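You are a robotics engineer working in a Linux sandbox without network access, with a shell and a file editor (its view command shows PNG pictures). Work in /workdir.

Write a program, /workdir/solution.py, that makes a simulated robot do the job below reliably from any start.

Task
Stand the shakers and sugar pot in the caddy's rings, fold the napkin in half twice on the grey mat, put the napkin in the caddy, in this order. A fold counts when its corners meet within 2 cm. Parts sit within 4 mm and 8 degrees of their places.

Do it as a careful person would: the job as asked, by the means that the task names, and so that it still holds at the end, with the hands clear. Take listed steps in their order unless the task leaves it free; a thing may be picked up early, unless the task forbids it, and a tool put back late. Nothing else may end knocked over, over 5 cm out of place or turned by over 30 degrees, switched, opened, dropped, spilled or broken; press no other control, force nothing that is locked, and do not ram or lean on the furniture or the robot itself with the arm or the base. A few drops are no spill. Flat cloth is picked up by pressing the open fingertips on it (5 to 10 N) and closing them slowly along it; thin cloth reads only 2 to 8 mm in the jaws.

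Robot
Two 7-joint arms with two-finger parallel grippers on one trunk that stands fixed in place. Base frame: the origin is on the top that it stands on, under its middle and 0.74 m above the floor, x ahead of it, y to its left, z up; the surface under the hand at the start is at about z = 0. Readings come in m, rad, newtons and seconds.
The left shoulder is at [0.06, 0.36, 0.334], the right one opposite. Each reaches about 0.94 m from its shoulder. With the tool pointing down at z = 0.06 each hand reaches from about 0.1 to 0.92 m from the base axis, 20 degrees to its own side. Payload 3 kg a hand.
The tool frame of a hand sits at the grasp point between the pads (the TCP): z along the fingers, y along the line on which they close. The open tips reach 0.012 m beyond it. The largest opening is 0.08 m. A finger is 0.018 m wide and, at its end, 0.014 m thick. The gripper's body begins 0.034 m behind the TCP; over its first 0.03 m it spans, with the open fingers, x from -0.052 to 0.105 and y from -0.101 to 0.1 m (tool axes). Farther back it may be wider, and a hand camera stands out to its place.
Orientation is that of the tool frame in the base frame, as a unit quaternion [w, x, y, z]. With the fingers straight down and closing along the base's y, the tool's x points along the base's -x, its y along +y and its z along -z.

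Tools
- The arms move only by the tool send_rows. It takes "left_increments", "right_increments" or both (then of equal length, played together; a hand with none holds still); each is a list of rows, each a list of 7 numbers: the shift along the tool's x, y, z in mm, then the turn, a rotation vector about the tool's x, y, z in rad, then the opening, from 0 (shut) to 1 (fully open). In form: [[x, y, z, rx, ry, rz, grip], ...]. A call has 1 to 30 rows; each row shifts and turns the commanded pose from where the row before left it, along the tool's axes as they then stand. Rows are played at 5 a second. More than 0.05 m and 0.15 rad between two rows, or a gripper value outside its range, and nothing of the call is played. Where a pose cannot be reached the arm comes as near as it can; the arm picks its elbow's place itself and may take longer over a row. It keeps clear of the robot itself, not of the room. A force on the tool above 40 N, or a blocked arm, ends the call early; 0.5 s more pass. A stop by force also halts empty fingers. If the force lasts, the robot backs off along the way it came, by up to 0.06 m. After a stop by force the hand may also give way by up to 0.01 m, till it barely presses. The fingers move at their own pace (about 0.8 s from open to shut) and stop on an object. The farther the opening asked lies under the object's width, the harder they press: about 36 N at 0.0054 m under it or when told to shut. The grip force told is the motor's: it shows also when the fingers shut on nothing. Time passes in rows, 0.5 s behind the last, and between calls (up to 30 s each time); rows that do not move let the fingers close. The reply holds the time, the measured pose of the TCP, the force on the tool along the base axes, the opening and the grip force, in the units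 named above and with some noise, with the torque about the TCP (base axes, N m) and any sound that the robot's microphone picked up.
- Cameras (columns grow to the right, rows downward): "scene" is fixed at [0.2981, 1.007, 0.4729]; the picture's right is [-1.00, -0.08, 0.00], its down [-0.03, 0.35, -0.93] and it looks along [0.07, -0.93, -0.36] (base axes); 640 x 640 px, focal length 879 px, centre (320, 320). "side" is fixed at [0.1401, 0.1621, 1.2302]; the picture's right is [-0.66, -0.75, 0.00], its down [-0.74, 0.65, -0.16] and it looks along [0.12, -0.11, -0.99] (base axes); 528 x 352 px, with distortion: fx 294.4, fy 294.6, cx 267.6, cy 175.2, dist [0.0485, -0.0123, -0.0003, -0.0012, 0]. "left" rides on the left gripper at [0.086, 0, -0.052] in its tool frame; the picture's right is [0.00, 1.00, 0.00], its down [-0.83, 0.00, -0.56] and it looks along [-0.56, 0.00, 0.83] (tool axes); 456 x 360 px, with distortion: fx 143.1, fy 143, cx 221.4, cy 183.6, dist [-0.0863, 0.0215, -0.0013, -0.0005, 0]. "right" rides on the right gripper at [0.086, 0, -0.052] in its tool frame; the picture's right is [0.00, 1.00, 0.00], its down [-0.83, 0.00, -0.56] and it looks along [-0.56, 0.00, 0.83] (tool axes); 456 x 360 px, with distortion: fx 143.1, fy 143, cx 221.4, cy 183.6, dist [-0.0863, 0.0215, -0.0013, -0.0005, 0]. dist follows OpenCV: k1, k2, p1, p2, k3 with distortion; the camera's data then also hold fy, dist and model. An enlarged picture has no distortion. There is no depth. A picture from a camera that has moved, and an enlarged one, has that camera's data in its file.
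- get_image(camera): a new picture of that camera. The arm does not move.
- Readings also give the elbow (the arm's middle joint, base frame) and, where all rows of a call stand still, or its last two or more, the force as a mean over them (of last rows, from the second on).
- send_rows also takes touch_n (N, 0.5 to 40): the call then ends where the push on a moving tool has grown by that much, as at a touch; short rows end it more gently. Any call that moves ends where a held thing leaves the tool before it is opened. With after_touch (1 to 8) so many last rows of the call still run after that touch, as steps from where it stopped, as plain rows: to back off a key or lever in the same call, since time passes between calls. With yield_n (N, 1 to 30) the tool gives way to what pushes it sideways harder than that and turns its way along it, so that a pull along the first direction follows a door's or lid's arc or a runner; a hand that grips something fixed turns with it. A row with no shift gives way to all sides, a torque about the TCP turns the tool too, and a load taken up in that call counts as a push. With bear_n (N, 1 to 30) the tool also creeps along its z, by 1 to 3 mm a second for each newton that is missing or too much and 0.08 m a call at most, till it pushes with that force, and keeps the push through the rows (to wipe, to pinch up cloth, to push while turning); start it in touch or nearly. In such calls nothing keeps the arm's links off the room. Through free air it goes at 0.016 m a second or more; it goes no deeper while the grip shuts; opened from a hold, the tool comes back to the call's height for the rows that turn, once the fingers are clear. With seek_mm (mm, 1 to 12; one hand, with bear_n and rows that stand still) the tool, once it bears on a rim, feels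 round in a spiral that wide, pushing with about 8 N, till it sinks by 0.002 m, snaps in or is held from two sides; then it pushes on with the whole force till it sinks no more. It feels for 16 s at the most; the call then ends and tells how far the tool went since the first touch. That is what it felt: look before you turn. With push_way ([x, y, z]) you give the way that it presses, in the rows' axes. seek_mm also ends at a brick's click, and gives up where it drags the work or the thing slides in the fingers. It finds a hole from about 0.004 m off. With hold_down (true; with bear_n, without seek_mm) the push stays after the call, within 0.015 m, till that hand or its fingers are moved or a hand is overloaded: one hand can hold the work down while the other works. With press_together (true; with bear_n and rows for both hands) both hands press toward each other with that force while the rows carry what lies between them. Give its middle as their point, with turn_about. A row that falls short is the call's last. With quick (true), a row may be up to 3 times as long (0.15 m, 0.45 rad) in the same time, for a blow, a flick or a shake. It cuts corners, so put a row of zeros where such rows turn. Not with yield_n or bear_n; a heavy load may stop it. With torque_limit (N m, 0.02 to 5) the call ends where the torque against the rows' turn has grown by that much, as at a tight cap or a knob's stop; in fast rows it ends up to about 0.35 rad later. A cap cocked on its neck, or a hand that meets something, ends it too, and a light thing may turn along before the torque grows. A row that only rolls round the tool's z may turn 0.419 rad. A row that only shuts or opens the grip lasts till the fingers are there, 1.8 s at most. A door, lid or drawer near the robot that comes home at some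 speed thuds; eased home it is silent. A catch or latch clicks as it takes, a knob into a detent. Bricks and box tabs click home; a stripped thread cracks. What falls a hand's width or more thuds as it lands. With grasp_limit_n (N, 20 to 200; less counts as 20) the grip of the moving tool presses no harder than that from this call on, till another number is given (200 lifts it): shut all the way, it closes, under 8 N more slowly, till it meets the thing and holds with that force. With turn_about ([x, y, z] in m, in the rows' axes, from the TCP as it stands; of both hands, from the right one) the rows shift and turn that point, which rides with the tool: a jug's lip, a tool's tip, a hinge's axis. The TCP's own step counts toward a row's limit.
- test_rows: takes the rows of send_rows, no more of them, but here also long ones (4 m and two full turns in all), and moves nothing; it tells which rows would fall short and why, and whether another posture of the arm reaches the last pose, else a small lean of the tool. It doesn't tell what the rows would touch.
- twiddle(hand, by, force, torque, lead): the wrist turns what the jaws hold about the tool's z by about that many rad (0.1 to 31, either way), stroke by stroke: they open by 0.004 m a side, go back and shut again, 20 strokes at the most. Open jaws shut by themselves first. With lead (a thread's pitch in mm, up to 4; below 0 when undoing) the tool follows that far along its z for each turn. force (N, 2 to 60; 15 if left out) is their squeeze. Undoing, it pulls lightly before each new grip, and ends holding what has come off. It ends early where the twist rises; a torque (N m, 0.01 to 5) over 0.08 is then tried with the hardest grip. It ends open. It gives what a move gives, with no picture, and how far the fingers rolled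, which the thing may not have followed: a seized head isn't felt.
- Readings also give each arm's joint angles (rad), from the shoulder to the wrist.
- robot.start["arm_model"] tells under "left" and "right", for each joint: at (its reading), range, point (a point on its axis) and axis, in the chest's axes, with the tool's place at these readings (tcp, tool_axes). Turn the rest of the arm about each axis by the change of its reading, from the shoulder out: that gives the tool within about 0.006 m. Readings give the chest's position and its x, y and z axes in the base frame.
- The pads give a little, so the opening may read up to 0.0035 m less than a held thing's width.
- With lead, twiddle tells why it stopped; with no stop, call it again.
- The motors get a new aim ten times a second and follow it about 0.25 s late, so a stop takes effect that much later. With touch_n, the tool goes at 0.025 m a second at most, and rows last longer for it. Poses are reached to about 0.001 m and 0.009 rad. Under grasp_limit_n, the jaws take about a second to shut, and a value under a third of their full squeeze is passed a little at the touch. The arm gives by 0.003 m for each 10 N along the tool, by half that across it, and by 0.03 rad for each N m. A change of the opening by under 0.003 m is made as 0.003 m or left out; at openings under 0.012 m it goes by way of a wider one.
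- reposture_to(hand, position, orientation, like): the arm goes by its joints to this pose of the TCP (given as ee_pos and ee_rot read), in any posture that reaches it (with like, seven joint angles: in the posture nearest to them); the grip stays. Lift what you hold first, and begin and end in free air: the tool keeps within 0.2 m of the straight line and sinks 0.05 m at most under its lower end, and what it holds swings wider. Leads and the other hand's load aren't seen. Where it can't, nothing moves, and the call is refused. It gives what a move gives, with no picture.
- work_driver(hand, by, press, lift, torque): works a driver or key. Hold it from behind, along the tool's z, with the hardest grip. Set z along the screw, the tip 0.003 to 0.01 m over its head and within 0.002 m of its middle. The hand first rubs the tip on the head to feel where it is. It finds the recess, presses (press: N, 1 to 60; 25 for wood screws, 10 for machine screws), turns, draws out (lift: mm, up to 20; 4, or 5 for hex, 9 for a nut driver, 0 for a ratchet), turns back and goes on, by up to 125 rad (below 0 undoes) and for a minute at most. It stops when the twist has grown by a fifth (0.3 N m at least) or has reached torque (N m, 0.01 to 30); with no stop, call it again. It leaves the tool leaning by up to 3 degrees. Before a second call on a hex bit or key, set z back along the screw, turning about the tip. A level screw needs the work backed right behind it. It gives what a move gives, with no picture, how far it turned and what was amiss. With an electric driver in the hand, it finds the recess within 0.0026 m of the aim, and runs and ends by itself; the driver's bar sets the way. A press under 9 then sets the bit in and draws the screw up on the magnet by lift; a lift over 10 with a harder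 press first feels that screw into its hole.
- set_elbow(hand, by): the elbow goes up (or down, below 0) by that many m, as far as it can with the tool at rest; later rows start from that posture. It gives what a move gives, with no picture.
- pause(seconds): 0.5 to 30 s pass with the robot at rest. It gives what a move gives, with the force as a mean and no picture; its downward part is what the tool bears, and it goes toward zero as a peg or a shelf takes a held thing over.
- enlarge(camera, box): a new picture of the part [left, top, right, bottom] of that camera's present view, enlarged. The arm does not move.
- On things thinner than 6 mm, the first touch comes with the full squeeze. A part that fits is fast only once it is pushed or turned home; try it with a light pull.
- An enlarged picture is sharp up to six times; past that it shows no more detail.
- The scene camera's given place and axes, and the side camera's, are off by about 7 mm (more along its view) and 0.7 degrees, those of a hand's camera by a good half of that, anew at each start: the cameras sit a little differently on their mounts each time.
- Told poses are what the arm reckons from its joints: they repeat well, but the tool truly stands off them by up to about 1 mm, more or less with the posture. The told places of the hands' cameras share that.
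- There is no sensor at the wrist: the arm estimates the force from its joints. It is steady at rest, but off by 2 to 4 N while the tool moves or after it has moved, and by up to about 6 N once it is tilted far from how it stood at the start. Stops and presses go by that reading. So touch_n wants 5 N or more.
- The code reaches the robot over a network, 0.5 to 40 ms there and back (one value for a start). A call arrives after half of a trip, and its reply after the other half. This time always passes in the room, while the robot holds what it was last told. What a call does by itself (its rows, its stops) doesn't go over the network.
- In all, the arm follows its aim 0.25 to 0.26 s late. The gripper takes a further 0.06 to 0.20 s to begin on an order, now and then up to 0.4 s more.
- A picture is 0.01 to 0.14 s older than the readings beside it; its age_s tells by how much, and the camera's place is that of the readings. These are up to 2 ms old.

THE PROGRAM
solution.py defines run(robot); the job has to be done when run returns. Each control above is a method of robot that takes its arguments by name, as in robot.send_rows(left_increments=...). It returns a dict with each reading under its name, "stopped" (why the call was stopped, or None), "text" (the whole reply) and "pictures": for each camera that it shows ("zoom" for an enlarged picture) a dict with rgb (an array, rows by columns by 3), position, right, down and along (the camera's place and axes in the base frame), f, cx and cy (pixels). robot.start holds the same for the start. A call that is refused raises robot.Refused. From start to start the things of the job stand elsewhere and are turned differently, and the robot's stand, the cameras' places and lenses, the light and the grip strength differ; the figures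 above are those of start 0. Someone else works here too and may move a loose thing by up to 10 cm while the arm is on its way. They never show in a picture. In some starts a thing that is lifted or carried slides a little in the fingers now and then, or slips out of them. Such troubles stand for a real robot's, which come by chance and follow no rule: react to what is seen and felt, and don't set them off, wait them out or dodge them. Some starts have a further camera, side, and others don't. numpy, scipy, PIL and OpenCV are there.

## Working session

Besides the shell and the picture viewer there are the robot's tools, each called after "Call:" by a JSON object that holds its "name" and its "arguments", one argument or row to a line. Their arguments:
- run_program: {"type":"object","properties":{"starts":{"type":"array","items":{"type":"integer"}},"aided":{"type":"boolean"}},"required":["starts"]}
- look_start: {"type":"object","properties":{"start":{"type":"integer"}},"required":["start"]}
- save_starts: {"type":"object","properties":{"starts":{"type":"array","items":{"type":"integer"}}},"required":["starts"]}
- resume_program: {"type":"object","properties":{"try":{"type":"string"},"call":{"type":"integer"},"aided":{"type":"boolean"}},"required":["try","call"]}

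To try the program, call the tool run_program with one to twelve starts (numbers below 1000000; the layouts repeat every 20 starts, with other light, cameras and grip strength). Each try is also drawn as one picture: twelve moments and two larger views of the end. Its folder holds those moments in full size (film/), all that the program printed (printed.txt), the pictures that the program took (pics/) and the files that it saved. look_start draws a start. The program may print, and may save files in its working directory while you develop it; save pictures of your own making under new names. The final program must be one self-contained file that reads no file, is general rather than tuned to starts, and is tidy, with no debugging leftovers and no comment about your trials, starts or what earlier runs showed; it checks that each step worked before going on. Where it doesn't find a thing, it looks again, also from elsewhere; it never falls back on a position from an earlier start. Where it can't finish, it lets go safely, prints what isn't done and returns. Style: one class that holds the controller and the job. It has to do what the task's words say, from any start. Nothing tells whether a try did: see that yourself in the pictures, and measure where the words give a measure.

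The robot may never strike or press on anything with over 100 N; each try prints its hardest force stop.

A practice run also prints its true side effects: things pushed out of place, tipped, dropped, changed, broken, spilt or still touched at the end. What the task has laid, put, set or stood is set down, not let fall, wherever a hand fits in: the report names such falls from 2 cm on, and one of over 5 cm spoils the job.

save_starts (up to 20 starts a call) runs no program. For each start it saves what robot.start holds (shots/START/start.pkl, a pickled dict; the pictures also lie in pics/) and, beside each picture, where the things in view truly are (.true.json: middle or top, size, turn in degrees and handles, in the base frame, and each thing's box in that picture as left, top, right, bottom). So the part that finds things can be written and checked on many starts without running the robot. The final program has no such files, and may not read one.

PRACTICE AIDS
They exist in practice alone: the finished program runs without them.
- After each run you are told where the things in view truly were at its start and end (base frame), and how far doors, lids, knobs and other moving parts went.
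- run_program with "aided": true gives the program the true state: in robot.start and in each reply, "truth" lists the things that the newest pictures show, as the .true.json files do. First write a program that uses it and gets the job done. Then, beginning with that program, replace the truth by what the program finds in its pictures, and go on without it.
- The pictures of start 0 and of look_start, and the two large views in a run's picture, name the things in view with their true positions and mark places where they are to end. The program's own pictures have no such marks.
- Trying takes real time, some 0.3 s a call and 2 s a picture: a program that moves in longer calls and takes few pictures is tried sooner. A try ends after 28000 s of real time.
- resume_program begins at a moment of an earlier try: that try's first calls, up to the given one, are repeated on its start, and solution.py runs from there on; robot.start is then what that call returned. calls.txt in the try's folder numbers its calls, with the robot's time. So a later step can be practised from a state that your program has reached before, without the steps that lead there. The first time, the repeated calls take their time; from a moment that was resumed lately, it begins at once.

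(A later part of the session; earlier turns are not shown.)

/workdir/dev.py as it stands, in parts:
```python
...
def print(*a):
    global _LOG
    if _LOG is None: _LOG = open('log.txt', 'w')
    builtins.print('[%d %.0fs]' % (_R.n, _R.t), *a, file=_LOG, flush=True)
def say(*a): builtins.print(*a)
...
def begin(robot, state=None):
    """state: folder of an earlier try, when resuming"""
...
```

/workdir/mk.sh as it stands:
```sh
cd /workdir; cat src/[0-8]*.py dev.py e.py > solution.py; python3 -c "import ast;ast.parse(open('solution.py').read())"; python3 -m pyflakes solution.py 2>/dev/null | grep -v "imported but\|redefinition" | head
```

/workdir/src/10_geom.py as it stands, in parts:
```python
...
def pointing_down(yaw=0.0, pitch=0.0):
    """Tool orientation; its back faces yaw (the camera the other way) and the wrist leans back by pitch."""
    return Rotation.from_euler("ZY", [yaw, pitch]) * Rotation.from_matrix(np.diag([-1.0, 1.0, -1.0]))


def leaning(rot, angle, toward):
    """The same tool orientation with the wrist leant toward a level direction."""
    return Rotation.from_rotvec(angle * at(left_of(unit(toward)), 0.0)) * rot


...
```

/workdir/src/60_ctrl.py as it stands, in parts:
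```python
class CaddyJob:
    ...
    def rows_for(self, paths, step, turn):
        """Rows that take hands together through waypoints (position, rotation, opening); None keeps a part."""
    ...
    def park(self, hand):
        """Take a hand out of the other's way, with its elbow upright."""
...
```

```bash
cd /workdir && cat src/80_napkin.py dev.py
```

```text
    # ------------------------------------------------------------ handling cloth

    def on_mat(self, ahead, from_left):
        """The place on the mat that lies so far ahead of its middle and so far in from its left edge."""
        return in_frame(self.mat, (ahead, self.mat[4] / 2 - from_left))

    def see_napkin(self):
        """The outline of the whole napkin, from above."""
        self.park("left")
        centres = [self.on_mat(0.02, 0.2), self.on_mat(-0.1, -0.1), self.on_mat(-0.05, -0.25), self.on_mat(0.02, 0.38)]
        if self.napkin is not None:
            centres.insert(0, self.napkin)
        for centre in centres:
            half = 0.27
            for _ in range(2):
                stand = np.clip(centre, self.on_mat(-0.03, 0.33), [self.on_mat(0.04, 0.0)[0], self.caddy[1]])
                view = self.look_from_above("right", centre, half, stand - centre + [0.05, 0.0], top=0.02)
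                mask = hide_caddy(view, cloth_mask(view), self.caddy)
                outline = outline_of(view, mask, 0.002)
                if outline is None or area_of(outline) < 0.1 * NAPKIN ** 2:
                    break
                pixels = project(view, at(outline, 0.002))
                if pixels.min() > 3 and np.all(pixels.max(0) < np.array(mask.shape[::-1]) - 4):
                    self.napkin = outline.mean(0)
                    return outline
                centre, half = outline.mean(0), 0.33
        raise RuntimeError("the napkin wasn't found")

    def edge_grip(self, hand, corner, way, backs, flap=FLAP):
        """A grip beside a corner, on the edge that leaves it anticlockwise (way 1) or clockwise (-1); None if none.

        The back of the hand faces along that edge (back 1) or the other way (-1).
        """
        along, inward = turned(corner.inward, -way * np.pi / 4), turned(corner.inward, way * np.pi / 4)
        place = corner.point + MARGIN * along + flap * inward
        position = at(place - inward * PINCH_OPENING / 2, 0.016)
        if length(position[:2] - self.shoulder[hand][:2]) < 0.37:
            return None
        for pitch in (0.0, 0.25, -0.2):
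            for back in backs:
                rotation = pointing_down(heading(back * along), pitch)
                points = position + rotation.apply(hand_points(PINCH_OPENING))
                if self.reaches(hand, position, rotation) and clearance(points, self.posts(None), self.fence()) > 0.003:
                    return Grip(place, inward, rotation)
        return None

    def pinch(self, grips, layers=1):
        """Scoop up an edge with each hand: the inner fingertip stays on the cloth while the outer one closes."""
        starts = {hand: grip.place - grip.inward * PINCH_OPENING / 2 for hand, grip in grips.items()}
        for hand in sorted(grips, reverse=True):
            rotation = leaning(grips[hand].rotation, 0.02 * layers, -grips[hand].inward)
            self.travel(hand, at(starts[hand], 0.07), rotation, PINCH_OPENING, 0.13)
        self.move({hand: [(at(starts[hand], z),) for z in (0.04, 0.022, 0.018, 0.016)] for hand in grips})
        self.move({hand: [(None,)] * 3 + [(self.position(hand) + at(grip.inward, 0.0) * part * PINCH_OPENING / 2,
                                           None, (1 - part) * PINCH_OPENING) for part in np.arange(1, 9) / 8]
                   for hand, grip in grips.items()}, bear_n=7, grasp_limit_n=200)
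        self.move({hand: [(self.position(hand) + z * UP,) for z in (0.006, 0.014)] for hand in grips})
        print("pinch", [(self.position(hand), self.width(hand)) for hand in grips])
        if not all(self.holds_cloth(hand) for hand in grips):
            raise RuntimeError("the napkin's edge wasn't caught")

    def holds_cloth(self, hand):
        return self.opening[hand] == 0 and self.width(hand) > 0.0006

    def release(self, hands, onward):
        """Open the fingers so that the pinched flap falls onward, flat, and lift the hands."""
        ends = {hand: self.position(hand) + at(onward, 0.0) * 0.021 for hand in hands}
        self.move({hand: [(None, None, 0.008), (None, None, 0.024), (end, None, 0.067), (None,), (None,),
                          (end + 0.012 * UP,), (at(end, 0.07),)] for hand, end in ends.items()}, 0.025)

    # ------------------------------------------------------------ spreading the napkin

    def drag_onto_mat(self, corners):
        """Pull the napkin by one corner across the mat."""
        goal = self.on_mat(0.12, 0.4)
        for corner in sorted(corners, key=lambda c: c.inward @ unit(goal - c.point) - c.merit):
            for hand, way in ((hand, way) for hand in HANDS[::-1] for way in (1, -1)):
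                grip = self.edge_grip(hand, corner, way, (1, -1))
                if grip:
                    end = goal if hand == "right" else self.on_mat(0.02, 0.3)
                    self.park(OTHER[hand])
                    self.pinch({hand: grip})
                    onward = unit(end - grip.place)
                    yaw = yaw_of(grip.rotation) + wrap(2 * (heading(onward) - heading(grip.inward))) / 2
                    if not self.reaches(hand, at(end, 0.02), pointing_down(yaw)):
                        yaw = yaw_of(grip.rotation)
                    self.move({hand: [(at(grip.place + 0.03 * onward, 0.06),),
                                      (at(end - 0.03 * onward, 0.05), pointing_down(yaw)), (at(end, 0.022),)]}, 0.03)
                    self.release([hand], onward)
                    self.napkin = end - 0.2 * onward
                    return
        raise RuntimeError("no corner of the napkin can be reached")

    def corner_pair(self, corners, rim, avoid):
        """Grips for both hands at the two corners likeliest to be neighbours; None if there are none."""
        pairs = []
        for first in corners:
            for second in corners:
                span = length(second.point - first.point)
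                way = 1 if (second.index - first.index) % rim < rim / 2 else -1
                if 0.23 < span < NAPKIN + 0.035 and unit(second.point - first.point) @ unit([1.0, -1.0]) > -0.35:
                    grips = {"left": self.edge_grip("left", first, way, (1,)),
                             "right": self.edge_grip("right", second, -way, (-1,))}
                    again = sum(length(c.point - place) < 0.06 for c in (first, second) for place in avoid)
                    if all(grips.values()):
                        pairs.append((first.merit + second.merit + 3 * min(span, NAPKIN) - 0.35 * again, grips))
        return max(pairs, key=lambda pair: pair[0])[1] if pairs else None

    def hang_and_drape(self, grips):
        """Lift the napkin by two corners, pull it taut, and lay it out over the mat from left to right."""
        self.pinch(grips)
        across, onward = direction(self.mat[2]), -left_of(direction(self.mat[2]))
        span = grips["right"].place - grips["left"].place
        middle, rotation = grips["left"].place + span / 2, pointing_down(self.mat[2])

        def both(centre, z, span, turn=None):
            return {hand: (at(centre + side * span / 2, z), turn) for hand, side in zip(HANDS, (-1, 1))}

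        def play(stations, *arguments, **options):
            return self.move({hand: [station[hand] for station in stations] for hand in HANDS}, *arguments, **options)

        start, width = self.on_mat(0.035, 0.02), min(length(span), NAPKIN - 0.05) - 0.005
        halfway = unit(unit(span) + across)
        play([both(middle, 0.08, span), both((middle + start) / 2, 0.24, width * halfway, pointing_down(heading(halfway))),
              both(start, 0.37, width * across, rotation)], 0.035)
        play([both(start, 0.37, (NAPKIN - 0.02) * across)], touch_n=5)
        span = (length(self.position("right") - self.position("left")) - 0.004) * across
        print("span", span, [self.reading[hand + "_ft_force"] for hand in HANDS])
        self.robot.get_image(camera="scene")
        play([both(start + far * onward, z, span) for far, z in
              ((0.0, 0.36), (0.03, 0.315), (0.1, 0.27), (0.31, 0.04), (0.33, 0.022))], 0.035)
        self.release(HANDS, onward)
        self.napkin = start + 0.19 * onward
        return [self.position(hand)[:2] for hand in HANDS]


# ================= dev harness
import pickle, time, builtins, traceback, sys
np.set_printoptions(precision=4, suppress=True, linewidth=220)
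_LOG = None
_R = None
def print(*a):
    global _LOG
    if _LOG is None: _LOG = open('log.txt', 'w')
    builtins.print('[%d %.0fs]' % (_R.n, _R.t), *a, file=_LOG, flush=True)
def say(*a): builtins.print(*a)
class Proxy:
    def __init__(s, robot):
        global _R
        _R = s; s.r = robot; s.start = robot.start; s.Refused = robot.Refused; s.n = 0; s.t = 0; s.truth = robot.start.get('truth'); s.job = None
    def __getattr__(s, name):
        f = getattr(s.r, name)
        def call(**k):
            r = f(**k); s.n += 1; s.t = r.get('t', s.t)
            if r.get('truth'): s.truth = r['truth']
            if name != 'test_rows':
                extra = [l for l in r['text'].split('\n') if l and not l.startswith(('left_', 'right_', 'chest', 't:', 'left joints', 'right joints', 'stops so far', 'zoom', 'picture'))]
                if extra and name not in ('enlarge', 'get_image'): print('   >>', sys._getframe(2).f_code.co_name, ' | '.join(extra)[:230])
            elif 'fall short' in r['text']: print('   test', r['text'][:110])
            for cam, p in r.get('pictures', {}).items():
                j = s.job
                pickle.dump({**p, 'truth': r.get('truth'), 'hand': k.get('camera'), 'mount': j.mount.get(k.get('camera'), np.zeros(6)), 'mat': j.mat, 'caddy': j.caddy,
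                             'poses': {h: (j.position(h), j.rotation(h).as_matrix(), j.width(h)) for h in HANDS}}, open('p%03d.pkl' % s.n, 'wb'))
                print('   pic', k.get('camera'), sys._getframe(2).f_code.co_name)
            return r
        return call
def begin(robot, state=None):
    """state: folder of an earlier try, when resuming"""
    P = Proxy(robot)
    if state:
        st = pickle.load(open(state + '/state.pkl', 'rb')); P.start = pickle.load(open(state + '/start.pkl', 'rb'))
    job = CaddyJob(P); P.job = job
    if state:
        job.__dict__.update(st); job.reading = P.pause(seconds=0.5)
        job.opening = {h: (job.width(h) if job.width(h) > 0.008 else 0.0) for h in HANDS}
    pickle.dump({k: v for k, v in P.start.items()}, open('start.pkl', 'wb'))
    return job
def keep(job):
    pickle.dump({k: v for k, v in job.__dict__.items() if k not in ('robot', 'reading', 'opening', 'lens')}, open('state.pkl', 'wb')); print('KEEP')
def guarded(f):
    def run(robot):
        try: f(robot)
        except Exception:
            print(traceback.format_exc()); say('EXC', traceback.format_exc()[-300:])
    return run
def trueK(job, tag, look=True):
    T = _R.r.get_image(camera='side').get('truth') if look else _R.truth
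    if look: _R.n += 1
    for t in T or []:
        if t['name'] == 'napkin':
            K = np.array(t['own_corners']); g = [round(length(K[i] - K[j]) * 1000) for i, j in ((0,1),(2,3),(0,3),(1,2),(0,2),(1,3))]
            print('K', tag, (K * 1000).round().astype(int).tolist(), 'open', t['lies_open'], 'top', t['top_z'], 'gaps', g); return K
def skip_things(job):
    job.find_workplace(); job.locate_caddy(); job.filled = {0, 1, 2}
```

```bash
cd /workdir && cat src/70_stand.py
```

```text
    # ------------------------------------------------------------ the shakers and the pot

    def locate_caddy(self):
        for centre in ((0.42, 0.1), (0.42, 0.28), (0.42, -0.08)):
            view = self.look_from_above("right", np.array(centre), 0.36)
            rough = find_caddy(view)
            if rough is None:
                continue
            caddy, match = fit_caddy(self.look("right", in_frame(rough, (-0.03, 0.0)), 0.17, CADDY_TOP), rough, 0.01, 0.05)
            if match > 0.58:
                self.caddy = caddy
                return
        raise RuntimeError("the caddy wasn't found")

    def ring_place(self, ring):
        return in_frame(self.caddy, RINGS[ring][1])

    def seated(self, ring):
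        return Thing(RINGS[ring][0], self.ring_place(ring), None, CADDY_FLOOR)

    def fence(self):
        """How far ahead the hands may go: little beyond the mat and the caddy."""
        return max(rectangle(self.mat)[:, 0].max(), self.caddy[0] + TRAY_HALF) + 0.05

    def survey(self):
        """Find the shakers and the pot that aren't in the rings yet."""
        wanted = [kind for ring, (kind, _, _) in enumerate(RINGS) if ring not in self.filled]
        views = []
        for hand, centre, shift in SURVEY_POSES:
            self.park(OTHER[hand])
            views.append(self.look_from_above(hand, np.array(centre), 0.25, shift, pitch=0.45, top=THING_TOP))
            if len(views) > 1:
                self.loose = find_things(views, wanted, [self.ring_place(ring) for ring in self.filled])
                if len(self.loose) == len(wanted):
                    return

    def posts(self, taken):
        """What a hand must keep clear of: the robot's own parts, the caddy and the things but for one."""
        posts = [(0.0, 0.0, 0.08, 0.0, 0.14)]
        posts += [(*self.ring_place(ring), bore + RING_WALL, 0.0, CADDY_TOP) for ring, (_, _, bore) in enumerate(RINGS)]
        rim = rectangle((*self.caddy, *[2 * TRAY_HALF - 0.01] * 2))
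        posts += [(*point, 0.007, 0.0, CADDY_TOP) for a, b in zip(rim, np.roll(rim, 1, 0))
                  for point in np.linspace(a, b, 14, endpoint=False)]
        for x, y, z in self.shoulder.values():
            posts += [(x, y, 0.075, 0.0, z), (x, y, 0.13, z - 0.07, z + 0.1)]
        for thing in self.loose + [self.seated(ring) for ring in self.filled]:
            radius = THINGS[thing.kind]["radius"]
            if thing is not taken and thing.yaw is None:
                posts.append((*thing.place, radius, 0.0, THING_TOP + thing.floor))
            elif thing is not taken:
                posts += [(*thing.place + k * direction(thing.yaw), radius, 0.0, 2 * radius) for k in (-0.035, 0.0, 0.01)]
        return posts

    def hand_yaws(self, hand, position, pitch, opening, posts, yaws=None):
        """Those of some yaws with which a hand can go to a place along its fingers, as (merit, yaw)."""
        points, fence, options = hand_points(opening), self.fence(), []
        for yaw in np.arange(24) * np.pi / 12 if yaws is None else yaws:
            rotation = pointing_down(yaw, pitch)
            if all(self.reaches(hand, backed_off(position, rotation, back), rotation) for back in (0, 0.1)):
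                passed = [backed_off(position, rotation, back) + rotation.apply(points) for back in (0, 0.03, 0.06, 0.1)]
                room = clearance(np.concatenate(passed), posts, fence)
                if room > 0.002:
                    turn = abs(wrap(yaw - self.bearing(hand, position)))
                    options.append((min(room, 0.012) + 0.1 * min(room, 0.04) - 0.0012 * turn, yaw))
        return options

    def side_spot(self):
        return self.mat[:2] + [0.03, 0.1]

    def goals(self, hand, thing, pitch, yaw, posts):
        """Where a thing, taken with this pitch and yaw, can be put next, as (merit, thing as put, tool rotation).

        A standing thing goes into a ring. A fallen one is stood up on the mat if it is held steeply enough,
        else laid there so that it can be.
        """
        opening = 2 * THINGS[thing.kind]["radius"] + 0.014
        if thing.yaw is None:
            ends = [(-0.002 * ring, self.seated(ring), pitch) for ring in range(len(RINGS))
                    if RINGS[ring][0] == thing.kind and ring not in self.filled]
        else:
            upright = Thing(thing.kind, self.side_spot(), None, 0.0)
            ends = [(0.05, upright, pitch - np.pi / 2) if pitch == STEEP else (0.0, upright._replace(yaw=0.0), pitch)]
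        goals = []
        for bonus, put, last_pitch in ends:
            for merit, last_yaw in self.hand_yaws(hand, hold_point(put), last_pitch, opening, posts):
                if put.yaw is not None:
                    put = put._replace(yaw=thing.yaw + last_yaw - yaw)
                    merit += 0.01 * np.sin(put.yaw)
                goals.append((merit + bonus, put, pointing_down(last_yaw, last_pitch)))
        return sorted(goals, key=lambda goal: -goal[0])[:2]

    def carrying_way(self, hand, thing, taking, goal, posts):
        """The lowest way, to above a goal, on which hand and load pass over the napkin and clear all else."""
        grasp, shape = hold_point(thing), THINGS[thing.kind]
        load = [girdle(thing, UP, shape["radius"], z, np.arange(8) * np.pi / 4)[0] for z in (0.0, 0.035, 0.07)]
        points = np.r_[hand_points(2 * shape["radius"]), taking.inv().apply(np.concatenate(load) - grasp)]
        for height in max(grasp[2], goal[0][2] - CADDY_FLOOR) + np.array([0.048, 0.07, 0.095]):
            for short in (0.0, 0.09):
                way = self.route(hand, (grasp, taking), (goal[0] - [short, 0.0, 0.0], goal[1]), height)[:3]
                way += [(at(goal[0], height), goal[1])] * bool(short)
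                if clearance(swept(points, way), posts, self.fence()) > 0.006:
                    return way
        return None

    def plan_transfer(self, thing):
        """A hand, its rotation, its way and the thing as put down, for moving a thing; None if there are none."""
        posts, grasp, plans = self.posts(thing), hold_point(thing), []
        opening = 2 * THINGS[thing.kind]["radius"] + 0.026
        if thing.yaw is None:
            grips = [(pitch, None) for pitch in (0.0, 0.2, -0.2, -0.4, -0.6)]
        else:
            grips = [(pitch, [yaw]) for pitch in (0.0, 0.3, 0.6, -0.2) for yaw in (thing.yaw, thing.yaw + np.pi)]
            grips.append((STEEP, [thing.yaw]))
        for hand in HANDS:
            for pitch, yaws in grips:
                options = self.hand_yaws(hand, grasp, pitch, opening, posts, yaws)
                for gain, put, setting in self.goals(hand, thing, pitch, options[0][1], posts) if options else ():
                    plans += [(merit + gain - 0.006 * abs(pitch), hand, pointing_down(yaw, pitch), put, setting)
                              for merit, yaw in options]
        for _, hand, taking, put, setting in sorted(plans, key=lambda plan: -plan[0])[:60]:
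            goal = (hold_point(put), setting)
            way = self.carrying_way(hand, thing, taking, goal, posts)
            if way:
                self.park(OTHER[hand])
                coming = self.route(hand, self.pose(hand), (backed_off(grasp, taking), taking), CLEAR_HEIGHT)
                if self.feasible(hand, coming + [(grasp,)] + way + [goal, (backed_off(*goal),)]):
                    return hand, taking, way, put
        return None

    def inspect(self, hand, thing, rotation):
        """The thing's pose as seen from where the hand is about to take it."""
        self.travel(hand, backed_off(hold_point(thing), rotation), rotation, 2 * THINGS[thing.kind]["radius"] + 0.026)
        seen, edges, band = fit_thing([self.look(hand, thing.place, 0.07, THING_TOP)], thing, 0.045, ANY_YAW)
        print("inspect", seen, edges, band)
        if edges[0] < 0.56 or edges[0] + band[0] < 0.72:
            raise RuntimeError(f"the {thing.kind} isn't where it was")
        return seen

    def take_thing(self, hand, thing, rotation):
        grasp, diameter = hold_point(thing), 2 * THINGS[thing.kind]["radius"]
        if thing.yaw is not None:
            rotation = Rotation.from_euler("z", wrap(2 * (thing.yaw - yaw_of(rotation))) / 2) * rotation
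            grasp = grasp + 0.002 * UP
        self.move({hand: [(backed_off(grasp, rotation, 0.05), rotation)]})
        if self.move({hand: [(grasp,)]}, touch_n=9) and length(self.position(hand) - grasp) > 0.012:
            raise RuntimeError(f"the hand met something on its way to the {thing.kind}")
        self.set_opening({hand: 0.0}, grasp_limit_n=40)
        if abs(self.width(hand) - diameter) > 0.007:
            raise RuntimeError(f"the {thing.kind} wasn't caught")
        self.held = hand

    def let_go(self, hand):
        self.set_opening({hand: min(FULL_OPENING, self.width(hand) + 0.016)})
        self.held = None
        self.move({hand: [(backed_off(*self.pose(hand), 0.05),), (backed_off(*self.pose(hand)),)]}, 0.025)

    def put_in_ring(self, hand, ring):
        kind, height = RINGS[ring][0], hold_point(self.seated(ring))[2]
        self.check_caddy(hand, 0.005)
        self.move({hand: [(at(self.ring_place(ring), height + CADDY_TOP + 0.006),)]}, 0.02)
        self.lower(hand, height - 0.008)
        if self.position(hand)[2] > height + 0.013:
            self.move({hand: [(None,)] * 2}, bear_n=8, seek_mm=7)
        elif self.position(hand)[2] > height + 0.003:
            self.lower(hand, height - 0.004, 10)
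        print("depth", self.position(hand)[2] - height)
        if self.position(hand)[2] > height + 0.013:
            raise RuntimeError(f"the {kind} didn't go into its ring")
        self.let_go(hand)
        if not self.check_caddy(hand, 0.005) or not self.ring_holds(hand, ring):
            self.caddy = None
            raise RuntimeError(f"the {kind} doesn't stand in its ring")
        self.filled.add(ring)

    def check_caddy(self, hand, reach):
        """Refine the caddy's pose from where the hand is; whether it is seen there."""
        view = self.look(hand, in_frame(self.caddy, (-0.11, 0.0)), np.array([0.08, 0.13]), CADDY_TOP)
        caddy, match = fit_caddy(view, self.caddy, reach, 0.016)
        print("caddy", caddy, match)
        if match > 0.56:
            self.caddy = caddy
        return match > 0.56

    def ring_holds(self, hand, ring):
        thing = self.seated(ring)
        seen, edges, _ = fit_thing([self.look(hand, thing.place, 0.05, THING_TOP)], thing, 0.008)
        print("seated", seen.place - thing.place, edges)
        return edges[0] > 0.6 and length(seen.place - thing.place) < 0.005

    def move_one_thing(self):
        """Take the next loose thing a stage further: onto its foot, or into a ring."""
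        for thing in sorted(self.loose, key=lambda thing: (length(thing.place - self.side_spot()) > 0.08,
                                                           thing.kind, -thing.place[0])):
            plan = self.plan_transfer(thing)
            if plan:
                break
        else:
            raise RuntimeError("no way to take the shakers or the pot was found")
        hand, taking, way, put = plan
        print("plan", thing, hand, round(yaw_of(taking), 2), way[0][0][2].round(3), len(way), put)
        seen = self.inspect(hand, thing, taking)
        self.loose = [seen if other is thing else other for other in self.loose]
        if (length(seen.place - thing.place) > 0.01 or (seen.yaw is None) != (thing.yaw is None)
                or (seen.yaw is not None and abs(wrap(seen.yaw - thing.yaw)) > 0.3)):
            return
        self.take_thing(hand, seen, taking)
        self.loose = [other for other in self.loose if other is not seen]
        self.move({hand: [(at(self.position(hand), way[0][0][2]),), *way[1:], (hold_point(put) + 0.04 * UP,)]}, 0.022)
        if put.floor:
            self.put_in_ring(hand, min(range(len(RINGS)), key=lambda ring: length(self.ring_place(ring) - put.place)))
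        else:
            self.lower(hand, hold_point(put)[2] - 0.01)
            self.let_go(hand)
            self.loose.append(put)

    def stand_things(self):
        troubles = 0
        for _ in range(30):
            try:
                if self.caddy is None:
                    self.locate_caddy()
                if len(self.filled) == len(RINGS):
                    return
                if not self.loose:
                    self.survey()
                self.move_one_thing()
            except RuntimeError as trouble:
                print(trouble)
                troubles += 1
                self.loose = []
                self.withdraw()
                if troubles > 6:
                    break
        raise RuntimeError("the shakers and the pot aren't all in their rings")

    def withdraw(self):
        """After a trouble: set down what is still held, on the mat if that can be reached, and lift the hands."""
        hand, self.held = self.held, None
        if hand and self.width(hand) > 0.02:
            spot = self.side_spot()
            self.attempt(self.move, {hand: [(backed_off(*self.pose(hand), 0.03),)]})
            self.attempt(self.travel, hand, at(spot, 0.1), self.rotation(hand), step=0.022)
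            self.attempt(self.lower, hand, 0.012)
        for hand in HANDS:
            if self.position(hand)[2] < CLEAR_HEIGHT - 0.01:
                self.attempt(self.let_go, hand)
        for hand in sorted(HANDS, key=lambda hand: self.position(hand)[1] * (1 if hand == "right" else -1)):
            self.attempt(self.park, hand)
```

```bash
cd /workdir && cat lib.py nv.py && cat e.py && ls runs | tail -30 && sed -n 1,400p base.py | grep -n "def " 
```

```text
import glob,pickle,time,sys,json
for f in sorted(glob.glob('/workdir/src/[0-4]*.py')): exec(compile(open(f).read(),f,'exec'))
np.set_printoptions(precision=2,suppress=True,linewidth=200)
M18=pickle.load(open('/workdir/mounts018.pkl','rb'))
def V18(s,n):
    d=f'runs/018_start{s}'; p=pickle.load(open(f'/workdir/{d}/{n}.pkl','rb')); return make_view(p,M18[d][p['hand']])
def top(v,lo,hi,cell,z=0.0): return np.uint8(np.nan_to_num(sample(v['rgb'],project(v,at(floor_grid(lo,hi,cell),z)))))
def save(ims,cols,name='/workdir/v/m.png'):
    h=max(i.shape[0] for i in ims); w=max(i.shape[1] for i in ims)
    T=[np.pad(i if i.ndim==3 else np.dstack([i]*3),((0,h-i.shape[0]),(0,w-i.shape[1]),(0,0))) for i in ims]
    while len(T)%cols: T.append(T[0]*0)
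    cv2.imwrite(name,np.uint8(np.vstack([np.hstack(T[r:r+cols]) for r in range(0,len(T),cols)]))[...,::-1])
def P(run,n):
    p=pickle.load(open(f'/workdir/runs/{run}/p{n:03d}.pkl','rb')); return make_view(p,p['mount'])
def pics(run,tag=''):
    import re
    return [int(re.match(r'\[(\d+)',l).group(1)) for l in open(f'/workdir/runs/{run}/log.txt') if '   pic ' in l and tag in l]
def show_nap(v,lo,hi,cell=0.0012,z=0.002,hide=True,label=''):
    m=cloth_mask(v)
    if hide and v['picture'].get('caddy') is not None: m=hide_caddy(v,m,v['picture']['caddy'])
    o=outline_of(v,m,z); im=top(v,lo,hi,cell,z).copy()
    px=lambda p:(int(round((p[1]-lo[1])/cell)),int(round((p[0]-lo[0])/cell)))
    if o is not None:
        for p in o[::4]: cv2.circle(im,px(p),0,(255,0,0),-1)
        for c in corners_of(o):
            cv2.line(im,px(c.point),px(c.point+0.02*c.inward),(0,0,255),1); cv2.putText(im,'%d'%(100*c.merit),px(c.point-0.012*c.inward+[0.005,-0.01]),0,.4,(0,255,255))
        label+=' %.2f'%(area_of(o)/NAPKIN**2)
    for t in v['picture'].get('truth') or []:
        if t['name']=='napkin':
            for k in t['own_corners']: cv2.circle(im,px(k),2,(255,0,255),-1)
    cv2.putText(im,label,(3,12),0,.45,(255,255,255)); return im
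from lib import *
# nv.py cols cell run...: overview pictures of the napkin
cols,cell=int(sys.argv[1]),float(sys.argv[2]); ims=[]
for run in sys.argv[3:]:
    row=[]
    for n in pics(run,'look_from'):
        v=P(run,n); p=v['picture']
        if p['caddy'] is None or 'see_nap' not in p.get('by','see_nap'): continue
        m=p['mat']; row.append(show_nap(v,m[:2]+[-0.27,-0.28],m[:2]+[0.28,0.4],cell,label=run[9:]+':%d'%n))
    row=row[-cols:]; ims+=row+[row[0]*0]*(cols-len(row))
save(ims,cols)
import re
@guarded
def run(robot):
    job=begin(robot); job.park('left'); job.park('right')
    def top(y,Rl,Rr,xl=0.285,xr=0.585):
        L=[([0.4,0.2,0.15],pointing_down(0)),([xl,0.0,0.03],Rl),([xl,y,0.03],Rl)]+[([xl,y,z],) for z in np.arange(0.06,0.4,0.03)]
        R=[([xr,-0.3,0.15],pointing_down(0)),([xr,y,0.03],Rr),([xr,y,0.03],Rr)]+[([xr,y,z],) for z in np.arange(0.06,0.4,0.03)]
        rows,_=job.rows_for({'left':[(np.array(p[0]),)+p[1:] for p in L],'right':[(np.array(p[0]),)+p[1:] for p in R]},1.0,3.0)
        t=robot.test_rows(left_increments=rows['left'].tolist(),right_increments=rows['right'].tolist())['text']
        m=re.findall(r'\(row (\d+): the arm (\w+ \w+ \w+ \w+|is \w+)',t)
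        return ' ok' if not m else '%2d'%((min(int(a) for a,b in m)-3)*3)+m[0][1].split()[-1][0]
    ys=(-0.04,-0.1,-0.16,-0.22,-0.28,-0.34,-0.39); say(ys)
    D=pointing_down(0)
    for name,Rl,Rr in (('plain',D,D),('L+y.25',leaning(D,.25,[0,1]),D),('L+y.5',leaning(D,.5,[0,1]),D),('L+x.3',leaning(D,.3,[1,0]),D),('L+xy.4',leaning(D,.4,[1,1]),D),
                       ('R-y.4',D,leaning(D,.4,[0,-1])),('L+y.25R-y.25',leaning(D,.25,[0,1]),leaning(D,.25,[0,-1])),('L+y.5R-y.5',leaning(D,.5,[0,1]),leaning(D,.5,[0,-1])),('R+x.3',D,leaning(D,.3,[1,0]))):
        say('%-14s'%name,[top(y,Rl,Rr) for y in ys])
018_start16
018_start18
018_start2
018_start9
019_start0
020_start12
021_start0
021_start12
021_start13
021_start9
022_start0
022_start1
022_start13
022_start18
022_start2
022_start3
023_start10
023_start18
023_start4
023_start5
023_start6
023_start7
023_start8
024_start11
024_start14
024_start8
025_start1
025_start13
025_start5
026_start1
7:def q2R(q): return Rot.from_quat([q[1],q[2],q[3],q[0]])
8:def down(yaw=0.0, pitch=0.0, roll=0.0):
12:    def __init__(s,robot):
20:    def sync(s,h): s.cmd[h]=(s.pos(h),s.rot(h))
21:    def F(s,h): return np.array(s.last.get(h+'_mean force',s.last[h+'_ft_force']))
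22:    def press(s,h,f=8,log=False):
30:    def pos(s,h): return np.array(s.last[h+'_ee_pos'])
31:    def rot(s,h): return q2R(s.last[h+'_ee_rot'])
32:    def send(s,rows,**kw):
42:    def go(s,step=0.03,turn=0.12,quiet=False,**a):
66:    def extra(s):
69:    def grip(s,h,g,n=1,**kw):
71:    def pinch(s,w=0.04,n=5,z=0.0122,**a):
81:    def edge(s,w=0.04,z=0.0145,f=7,n=8,**a):
90:    def pic(s,cam,box=None,name=None):
95:    def zoom_at(s,cam,P,size):
100:    def nap(s,tag=''):
104:    def top(s,h='right',at=(0.4,-0.23),z=0.33,name=None):
107:    def fk(s,h,q):
114:    def ik(s,h,p,R):
119:        def f(q):
123:    def q(s,h): return np.array(s.last[h+'_joint angles'])
124:    def repost(s,h,p,R):
129:def yaw_for(direction,ref=0.0):
133:def tilt(R,a,az=0.0):
136:def gaps(K):
138:def project(pic,P):
147:def ortho(pic,x0,x1,y0,y1,res=0.001,z=0):
151:def save_top(pic,name,K=None,box=(0.22,0.68,-0.44,0.02)):
161:def unit(v): v=np.array(v,float); return v/np.linalg.norm(v)
162:def truthK(c,tag):
167:def release(c,B,R,u,z,room=0.055):
171:def iron(c,A,B,R,z):
175:def fold(c,E,T,R,u,layers,ins=0.03,w=0.05):
189:def slide(c,h,p,v,R,f,z=0.018):
198:def campose(c,h):
204:def view(c,h,lo,hi,name):
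```

```bash
cd /workdir && sed -n 160,215p base.py; cat runs/025_start5/log.txt | grep -v "pic " | cut -c1-220 | head -40
```

```text
    cv2.imwrite(name+'.png',im[...,::-1])
def unit(v): v=np.array(v,float); return v/np.linalg.norm(v)
def truthK(c,tag):
    c.pic('side'); c.last=c.r.pause(seconds=0.5)
    for t in c.last.get('truth',[]):
        if t['name']=='napkin':
            K=np.array(t['own_corners']); print('  K',tag,(K*1000).round().astype(int).tolist(),'open',t['lies_open'],'top',t['top_z'],'gaps',gaps(K)); return K
def release(c,B,R,u,z,room=0.055):
    g=(room+0.012)/0.08
    c.go(quiet=True,**{h:[(None,None,0.1),(None,None,0.3),(np.r_[B[h]+u*(room-g*0.04),z],None,g),(None,),(None,)] for h in B})
    c.go(quiet=True,step=0.015,**{h:(np.r_[B[h]+u*(room-g*0.04),0.07],) for h in B})
def iron(c,A,B,R,z):
    c.go(quiet=True,**{h:[(np.r_[A[h],0.06],R[h],0),(None,),(None,),(np.r_[A[h],z+0.01],)] for h in B})
    c.go(quiet=True,step=0.008,**{h:[(np.r_[A[h],z],),(np.r_[B[h],z],)] for h in B}); print('iron F',[c.F(h) for h in B])
    c.go(quiet=True,**{h:(np.r_[B[h],0.07],) for h in B})
def fold(c,E,T,R,u,layers,ins=0.03,w=0.05):
    """E: edge points to take, T: where they go, u: direction"""
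    c.go(quiet=True,**{h:(np.r_[E[h]+u*(ins-w/2),0.1],R[h],w/0.08) for h in H})
    c.edge(w=w,z=0.016,**{h:(E[h]+u*(ins-w/2),tilt(R[h],0.02*layers,np.arctan2(-u[1],-u[0])),u) for h in H})
    truthK(c,'held')
    z=0.0135+0.002*layers*2+0.003
    A={h:c.pos(h)[:2] for h in H}; B={h:T[h]-u*(ins+0.004) for h in H}
    c.go(quiet=True,step=0.012,**{h:[(np.r_[A[h]+(B[h]-A[h])*t,zz],R[h]) for t,zz in((0.02,0.03),(0.35,0.115),(0.65,0.115),(0.95,0.04),(1,z))] for h in H})
    truthK(c,'laid')
    release(c,B,R,u,z); truthK(c,'free')
    for h in H: c.pic(h,[150,110,290,220])
    iron(c,{h:B[h]-u*0.03 for h in H},{h:T[h] for h in H},R,z-0.003); K=truthK(c,'ironed')
    for h in H: c.pic(h,[150,110,290,220])
    return K
def slide(c,h,p,v,R,f,z=0.018):
    c.go(quiet=True,**{h:[(np.r_[p,0.06],R,0),(None,),(np.r_[p,z+0.004],)]})
    c.send({h:[[0]*7]*2}); f0=c.F(h)[2]
    for k in range(16):
        c.send({h:[list(R.inv().apply([0,0,-1.]))+[0]*4,[0]*7,[0]*7]})
        if c.F(h)[2]-f0>f: break
    print('slide z',c.pos(h)[2],c.cmd[h][0][2],'F',c.F(h)[2]-f0,f0)
    c.go(quiet=True,step=0.004,**{h:(c.cmd[h][0]+np.r_[v,0],)})
    c.go(quiet=True,**{h:(c.cmd[h][0]+[0,0,0.04],)})
def campose(c,h):
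    p0=c.r.start['pictures'][h]; R0=q2R(c.r.start[h+'_ee_rot']); t0=np.array(c.r.start[h+'_ee_pos'])
    D=c.rot(h)*R0.inv(); q=dict(p0)
    q['position']=c.pos(h)+D.apply(p0['position']-t0)
    for k in('right','down','along'): q[k]=D.apply(p0[k])
    return q
def view(c,h,lo,hi,name):
    P=np.array([[x,y,z] for x in np.linspace(lo[0],hi[0],3) for y in np.linspace(lo[1],hi[1],3) for z in(lo[2],hi[2])])
    q=campose(c,h); uv=project(q,P); Hh,Ww=q['rgb'].shape[:2]
    a=np.clip(uv.min(0),0,[Ww-20,Hh-20]); b=np.clip(uv.max(0),a+20,[Ww,Hh])
    r=c.r.enlarge(camera=h,box=[int(v) for v in(*a,*b)]); p=dict(r['pictures']['zoom']); p['truth']=r.get('truth'); p['hand']=h; p['ee']=(c.pos(h),c.rot(h).as_matrix())
    pickle.dump(p,open(name+'.pkl','wb')); return p
[24 40s] K 0 [[219, 187, 1], [190, 31, 1], [351, 22, 1], [353, 205, 1]] open 0.3 top 0.043 gaps [159, 183, 135, 161, 211, 238]
[28 48s] pinch [(array([0.3502, 0.056 , 0.0236]), 0.005)]
[32 57s] K 1 [[292, -74, 6], [256, -407, 1], [510, -435, 1], [533, -119, 1]] open 0.77 top 0.027 gaps [335, 317, 245, 256, 422, 400]
[37 70s] pinch [(array([ 0.5082, -0.1439,  0.0242]), 0.0018), (array([ 0.5142, -0.416 ,  0.0237]), 0.0088)]
[39 76s]    >> play stopped in row 1 (right hand): the force on the tool changed by as much as was asked; the commanded pose now lies on the row's line, as far along as the tool got
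[39 76s] span [ 0.2859 -0.0001] [[1.1, 0.2, -1.1], [-4.6, -0.8, -2.0]]
[43 88s]    >> travel left hand out of reach, approached as far as the arm can: row 1 (row 1: the arm would meet the other arm; short by 0.038 m and 0.0 rad)
[43 88s] Trouble: an arm fell short of its aim
[46 94s] K 2 [[304, -61, 1], [640, -120, 1], [598, -357, 6], [281, -363, 18]] open 0.86 top 0.018 gaps [341, 317, 303, 241, 417, 434]
[51 107s] pinch [(array([ 0.3208, -0.0946,  0.0242]), 0.0022), (array([ 0.6134, -0.1479,  0.0216]), 0.002)]
[53 111s]    >> play stopped in row 1 (left hand): the force on the tool changed by as much as was asked; the commanded pose now lies on the row's line, as far along as the tool got
[53 111s] span [ 0.3008 -0.0001] [[1.9, -0.5, -0.8], [-2.9, -1.0, -2.1]]
[56 123s]    >> release left hand out of reach, approached as far as the arm can: row 8 (row 8: the arm would meet the other arm; short by 0.009 m and 0.0 rad)
[57 123s]    >> travel left hand out of reach, approached as far as the arm can: row 1 (row 1: the arm would meet the other arm; short by 0.044 m and 0.0 rad)
[57 123s] Trouble: an arm fell short of its aim
[60 130s] K 3 [[265, -383, 14], [602, -383, 15], [605, -68, 8], [284, -96, 1]] open 0.94 top 0.015 gaps [337, 322, 288, 315, 464, 429]
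[65 143s] pinch [(array([ 0.5761, -0.0837,  0.0236]), 0.0022), (array([ 0.5725, -0.3711,  0.0234]), 0.002)]
[67 148s]    >> play stopped in row 1 (left hand): the force on the tool changed by as much as was asked; the commanded pose now lies on the row's line, as far along as the tool got
[67 148s] span [ 0.2937 -0.0001] [[0.9, 2.3, 0.7], [-4.2, -0.5, -2.0]]
[71 161s]    >> travel left hand out of reach, approached as far as the arm can: row 1 (row 1: the arm would meet the other arm; short by 0.039 m and 0.0 rad)
[71 161s] Trouble: an arm fell short of its aim
[74 167s] K 4 [[617, -58, 1], [602, -382, 16], [272, -386, 15], [302, -66, 24]] open 0.96 top 0.024 gaps [325, 322, 316, 330, 476, 436]
[74 167s] KEEP
```

```bash
cd /workdir && python3 nv.py 4 0.0018 025_start5 025_start1 025_start13; python3 -c "
import json;d=json.load(open('start0/pics/000_side.true.json'))
print([t for t in (d if isinstance(d,list) else d.get('things',d)) if 'napkin' in str(t)][:2])"
```

```text
Traceback (most recent call last):
  File "<string>", line 2, in <module>
    import json;d=json.load(open('start0/pics/000_side.true.json'))
                            ~~~~^^^^^^^^^^^^^^^^^^^^^^^^^^^^^^^^^^
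FileNotFoundError: [Errno 2] No such file or directory: 'start0/pics/000_side.true.json'
```

View /workdir/v/m.png

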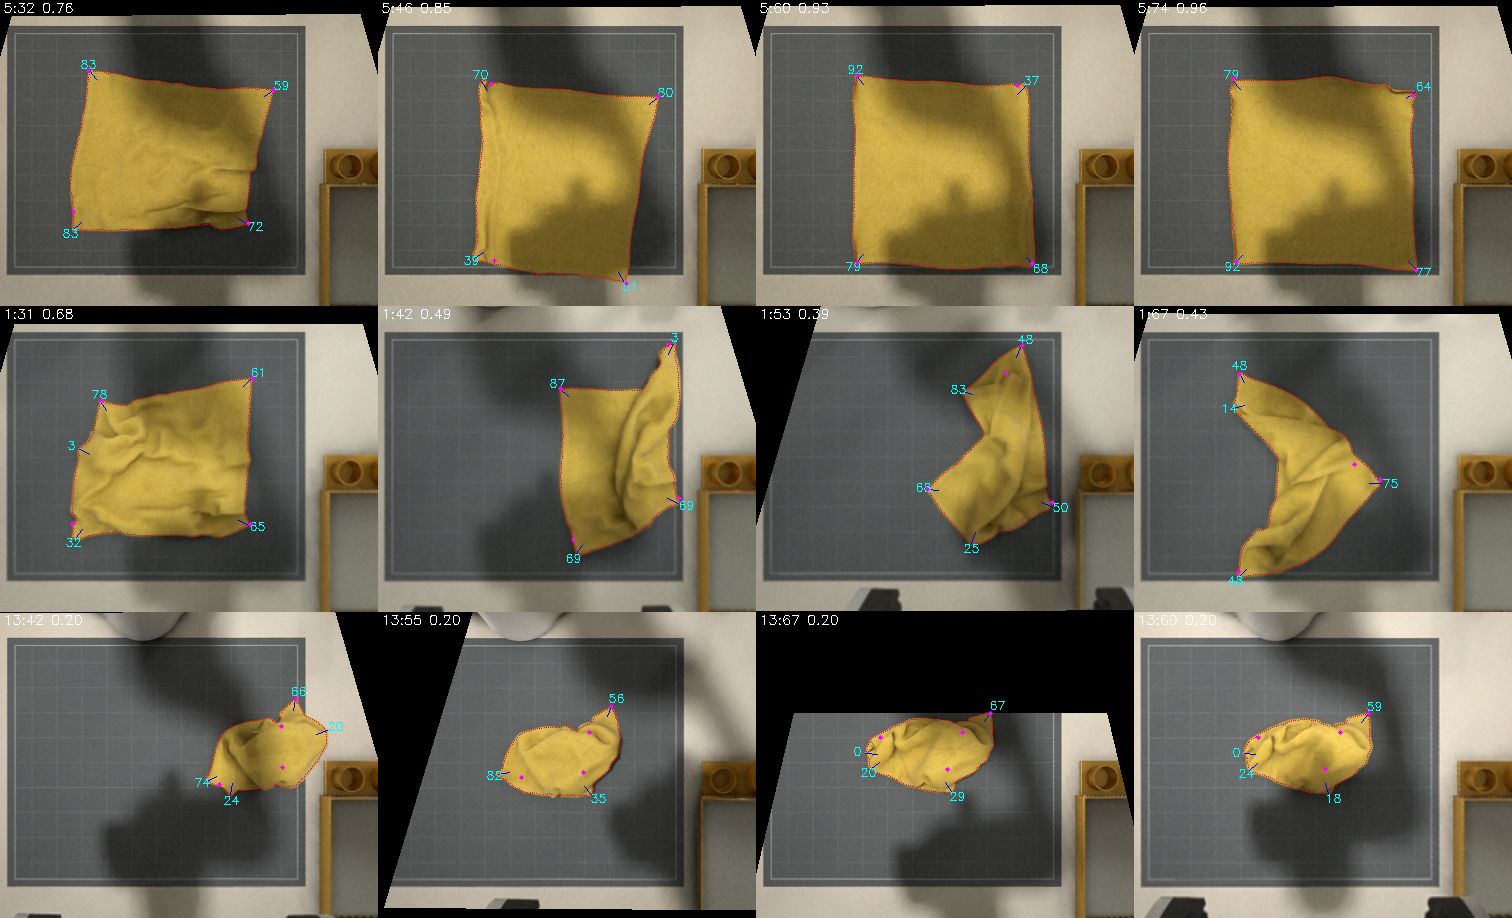

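```bash
cd /workdir && cat > e.py <<'EOF'
import re
@guarded
def run(robot):
    job=begin(robot); job.park('left'); job.park('right')
    def top(y,Rl,Rr,zr,xl,xr):
        L=[([0.4,0.2,0.15],pointing_down(0)),([xl,0.0,0.03],Rl),([xl,y,0.02],Rl)]+[([xl,y,z],) for z in np.arange(0.04,0.25,0.02)]
        R=[([xr,-0.3,0.15],pointing_down(0)),([xr,y,zr or 0.03],Rr),([xr,y,zr or 0.02],Rr)]+[([xr,y,zr or z],) for z in np.arange(0.04,0.25,0.02)]
        rows,_=job.rows_for({'left':[(np.array(p[0]),)+p[1:] for p in L],'right':[(np.array(p[0]),)+p[1:] for p in R]},1.0,3.0)
        t=robot.test_rows(left_increments=rows['left'].tolist(),right_increments=rows['right'].tolist())['text']
        m=re.findall(r'\(row (\d+): the arm (\w+ \w+ \w+ \w+|is \w+)',t)
        return ' ok' if not m else '%2d'%((min(int(a) for a,b in m)-3)*2)+m[0][1].split()[-1][0]
    ys=(-0.34,-0.36,-0.38,-0.40,-0.42,-0.45); say(ys)
    D=pointing_down(0)
    for xl,xr in ((0.28,0.58),(0.3,0.6),(0.26,0.52)):
      for name,Rl,Rr,zr in (('plain',D,D,0),('R high',D,D,0.25),('L+y.15',leaning(D,.15,[0,1]),D,0),('L+x.15',leaning(D,.15,[1,0]),D,0)):
        say(xl,'%-8s'%name,*[top(y,Rl,Rr,zr,xl,xr) for y in ys])
EOF
sh mk.sh
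```

```text
(no output)
```

Call:
{"name": "run_program", "arguments": {
  "starts": [1],
  "aided": true
}}

```text
start 1: the program ran to its end; ended at 9 s after 75 calls; force stops 0; side effects: none; picture: runs/027_start1/film.png
truly, at the start (base frame, m): shaker middle [0.232, 0.28, 0.037], turned 112.0 degrees; shaker middle [0.421, 0.312, 0.037], turned 122.0 degrees; sugar pot middle [0.34, 0.346, 0.037], turned 117.0 degrees; napkin middle [0.276, 0.108, 0.014], its own corners [[0.219, 0.187, 0.001], [0.19, 0.031, 0.001], [0.351, 0.022, 0.001], [0.353, 0.205, 0.001]], 30% lying open; grey mat top [0.4, -0.285, 0.0], turned 90.0 degrees; caddy top [0.575, 0.125, 0.005], turned 90.0 degrees; caddy middle [0.544, 0.125, 0.013], turned 90.0 degrees
truly, at the end (base frame, m): shaker middle [0.232, 0.28, 0.037], turned 112.0 degrees; shaker middle [0.421, 0.312, 0.037], turned 122.0 degrees; sugar pot middle [0.34, 0.346, 0.037], turned 117.0 degrees; napkin middle [0.276, 0.108, 0.014], its own corners [[0.219, 0.187, 0.001], [0.19, 0.031, 0.001], [0.351, 0.022, 0.001], [0.353, 0.205, 0.001]], 30% lying open; grey mat top [0.4, -0.285, 0.0], turned 90.0 degrees; caddy top [0.575, 0.125, 0.005], turned 90.0 degrees; pink t-shirt middle [0.287, -0.716, 0.033], its own corners (two of the hem, then the upper outer ends) [[0.271, -0.763, 0.001], [0.274, -0.698, 0.001], [0.27, -0.63, 0.001], [0.326, -0.78, 0.001]], the middle of its top edge [0.284, -0.672, 0.04], 18% lying open; folded purple t-shirt middle [0.541, -0.694, 0.052], turned -90.0 degrees; folded purple t-shirt middle [0.547, -0.7, 0.031], turned -89.0 degrees; folded purple t-shirt middle [0.55, -0.696, 0.01], turned -91.0 degrees
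(-0.34, -0.36, -0.38, -0.4, -0.42, -0.45)
0.28 plain     ok 10o  6o  6o  0s  0s
0.28 R high    ok 12o 10o  8o  0s  0s
0.28 L+y.15    ok 12o 10o  8o  8o  0s
0.28 L+x.15    ok  ok  ok  6o  0s  0s
0.3 plain     ok  ok  ok 12o  0s  0s
0.3 R high    ok  ok  ok  ok  0s  0s
0.3 L+y.15    ok  ok  ok 14o 12o  0s
0.3 L+x.15    ok  ok  ok  0s  0s  0s
0.26 plain     0r  0r  0r  0r  0r  0r
0.26 R high    0r  0r  0r  0r  0r  0r
0.26 L+y.15    0r  0r  0r  0r  0r  0r
0.26 L+x.15    ok 10o  8o  8o  0s  0s
```

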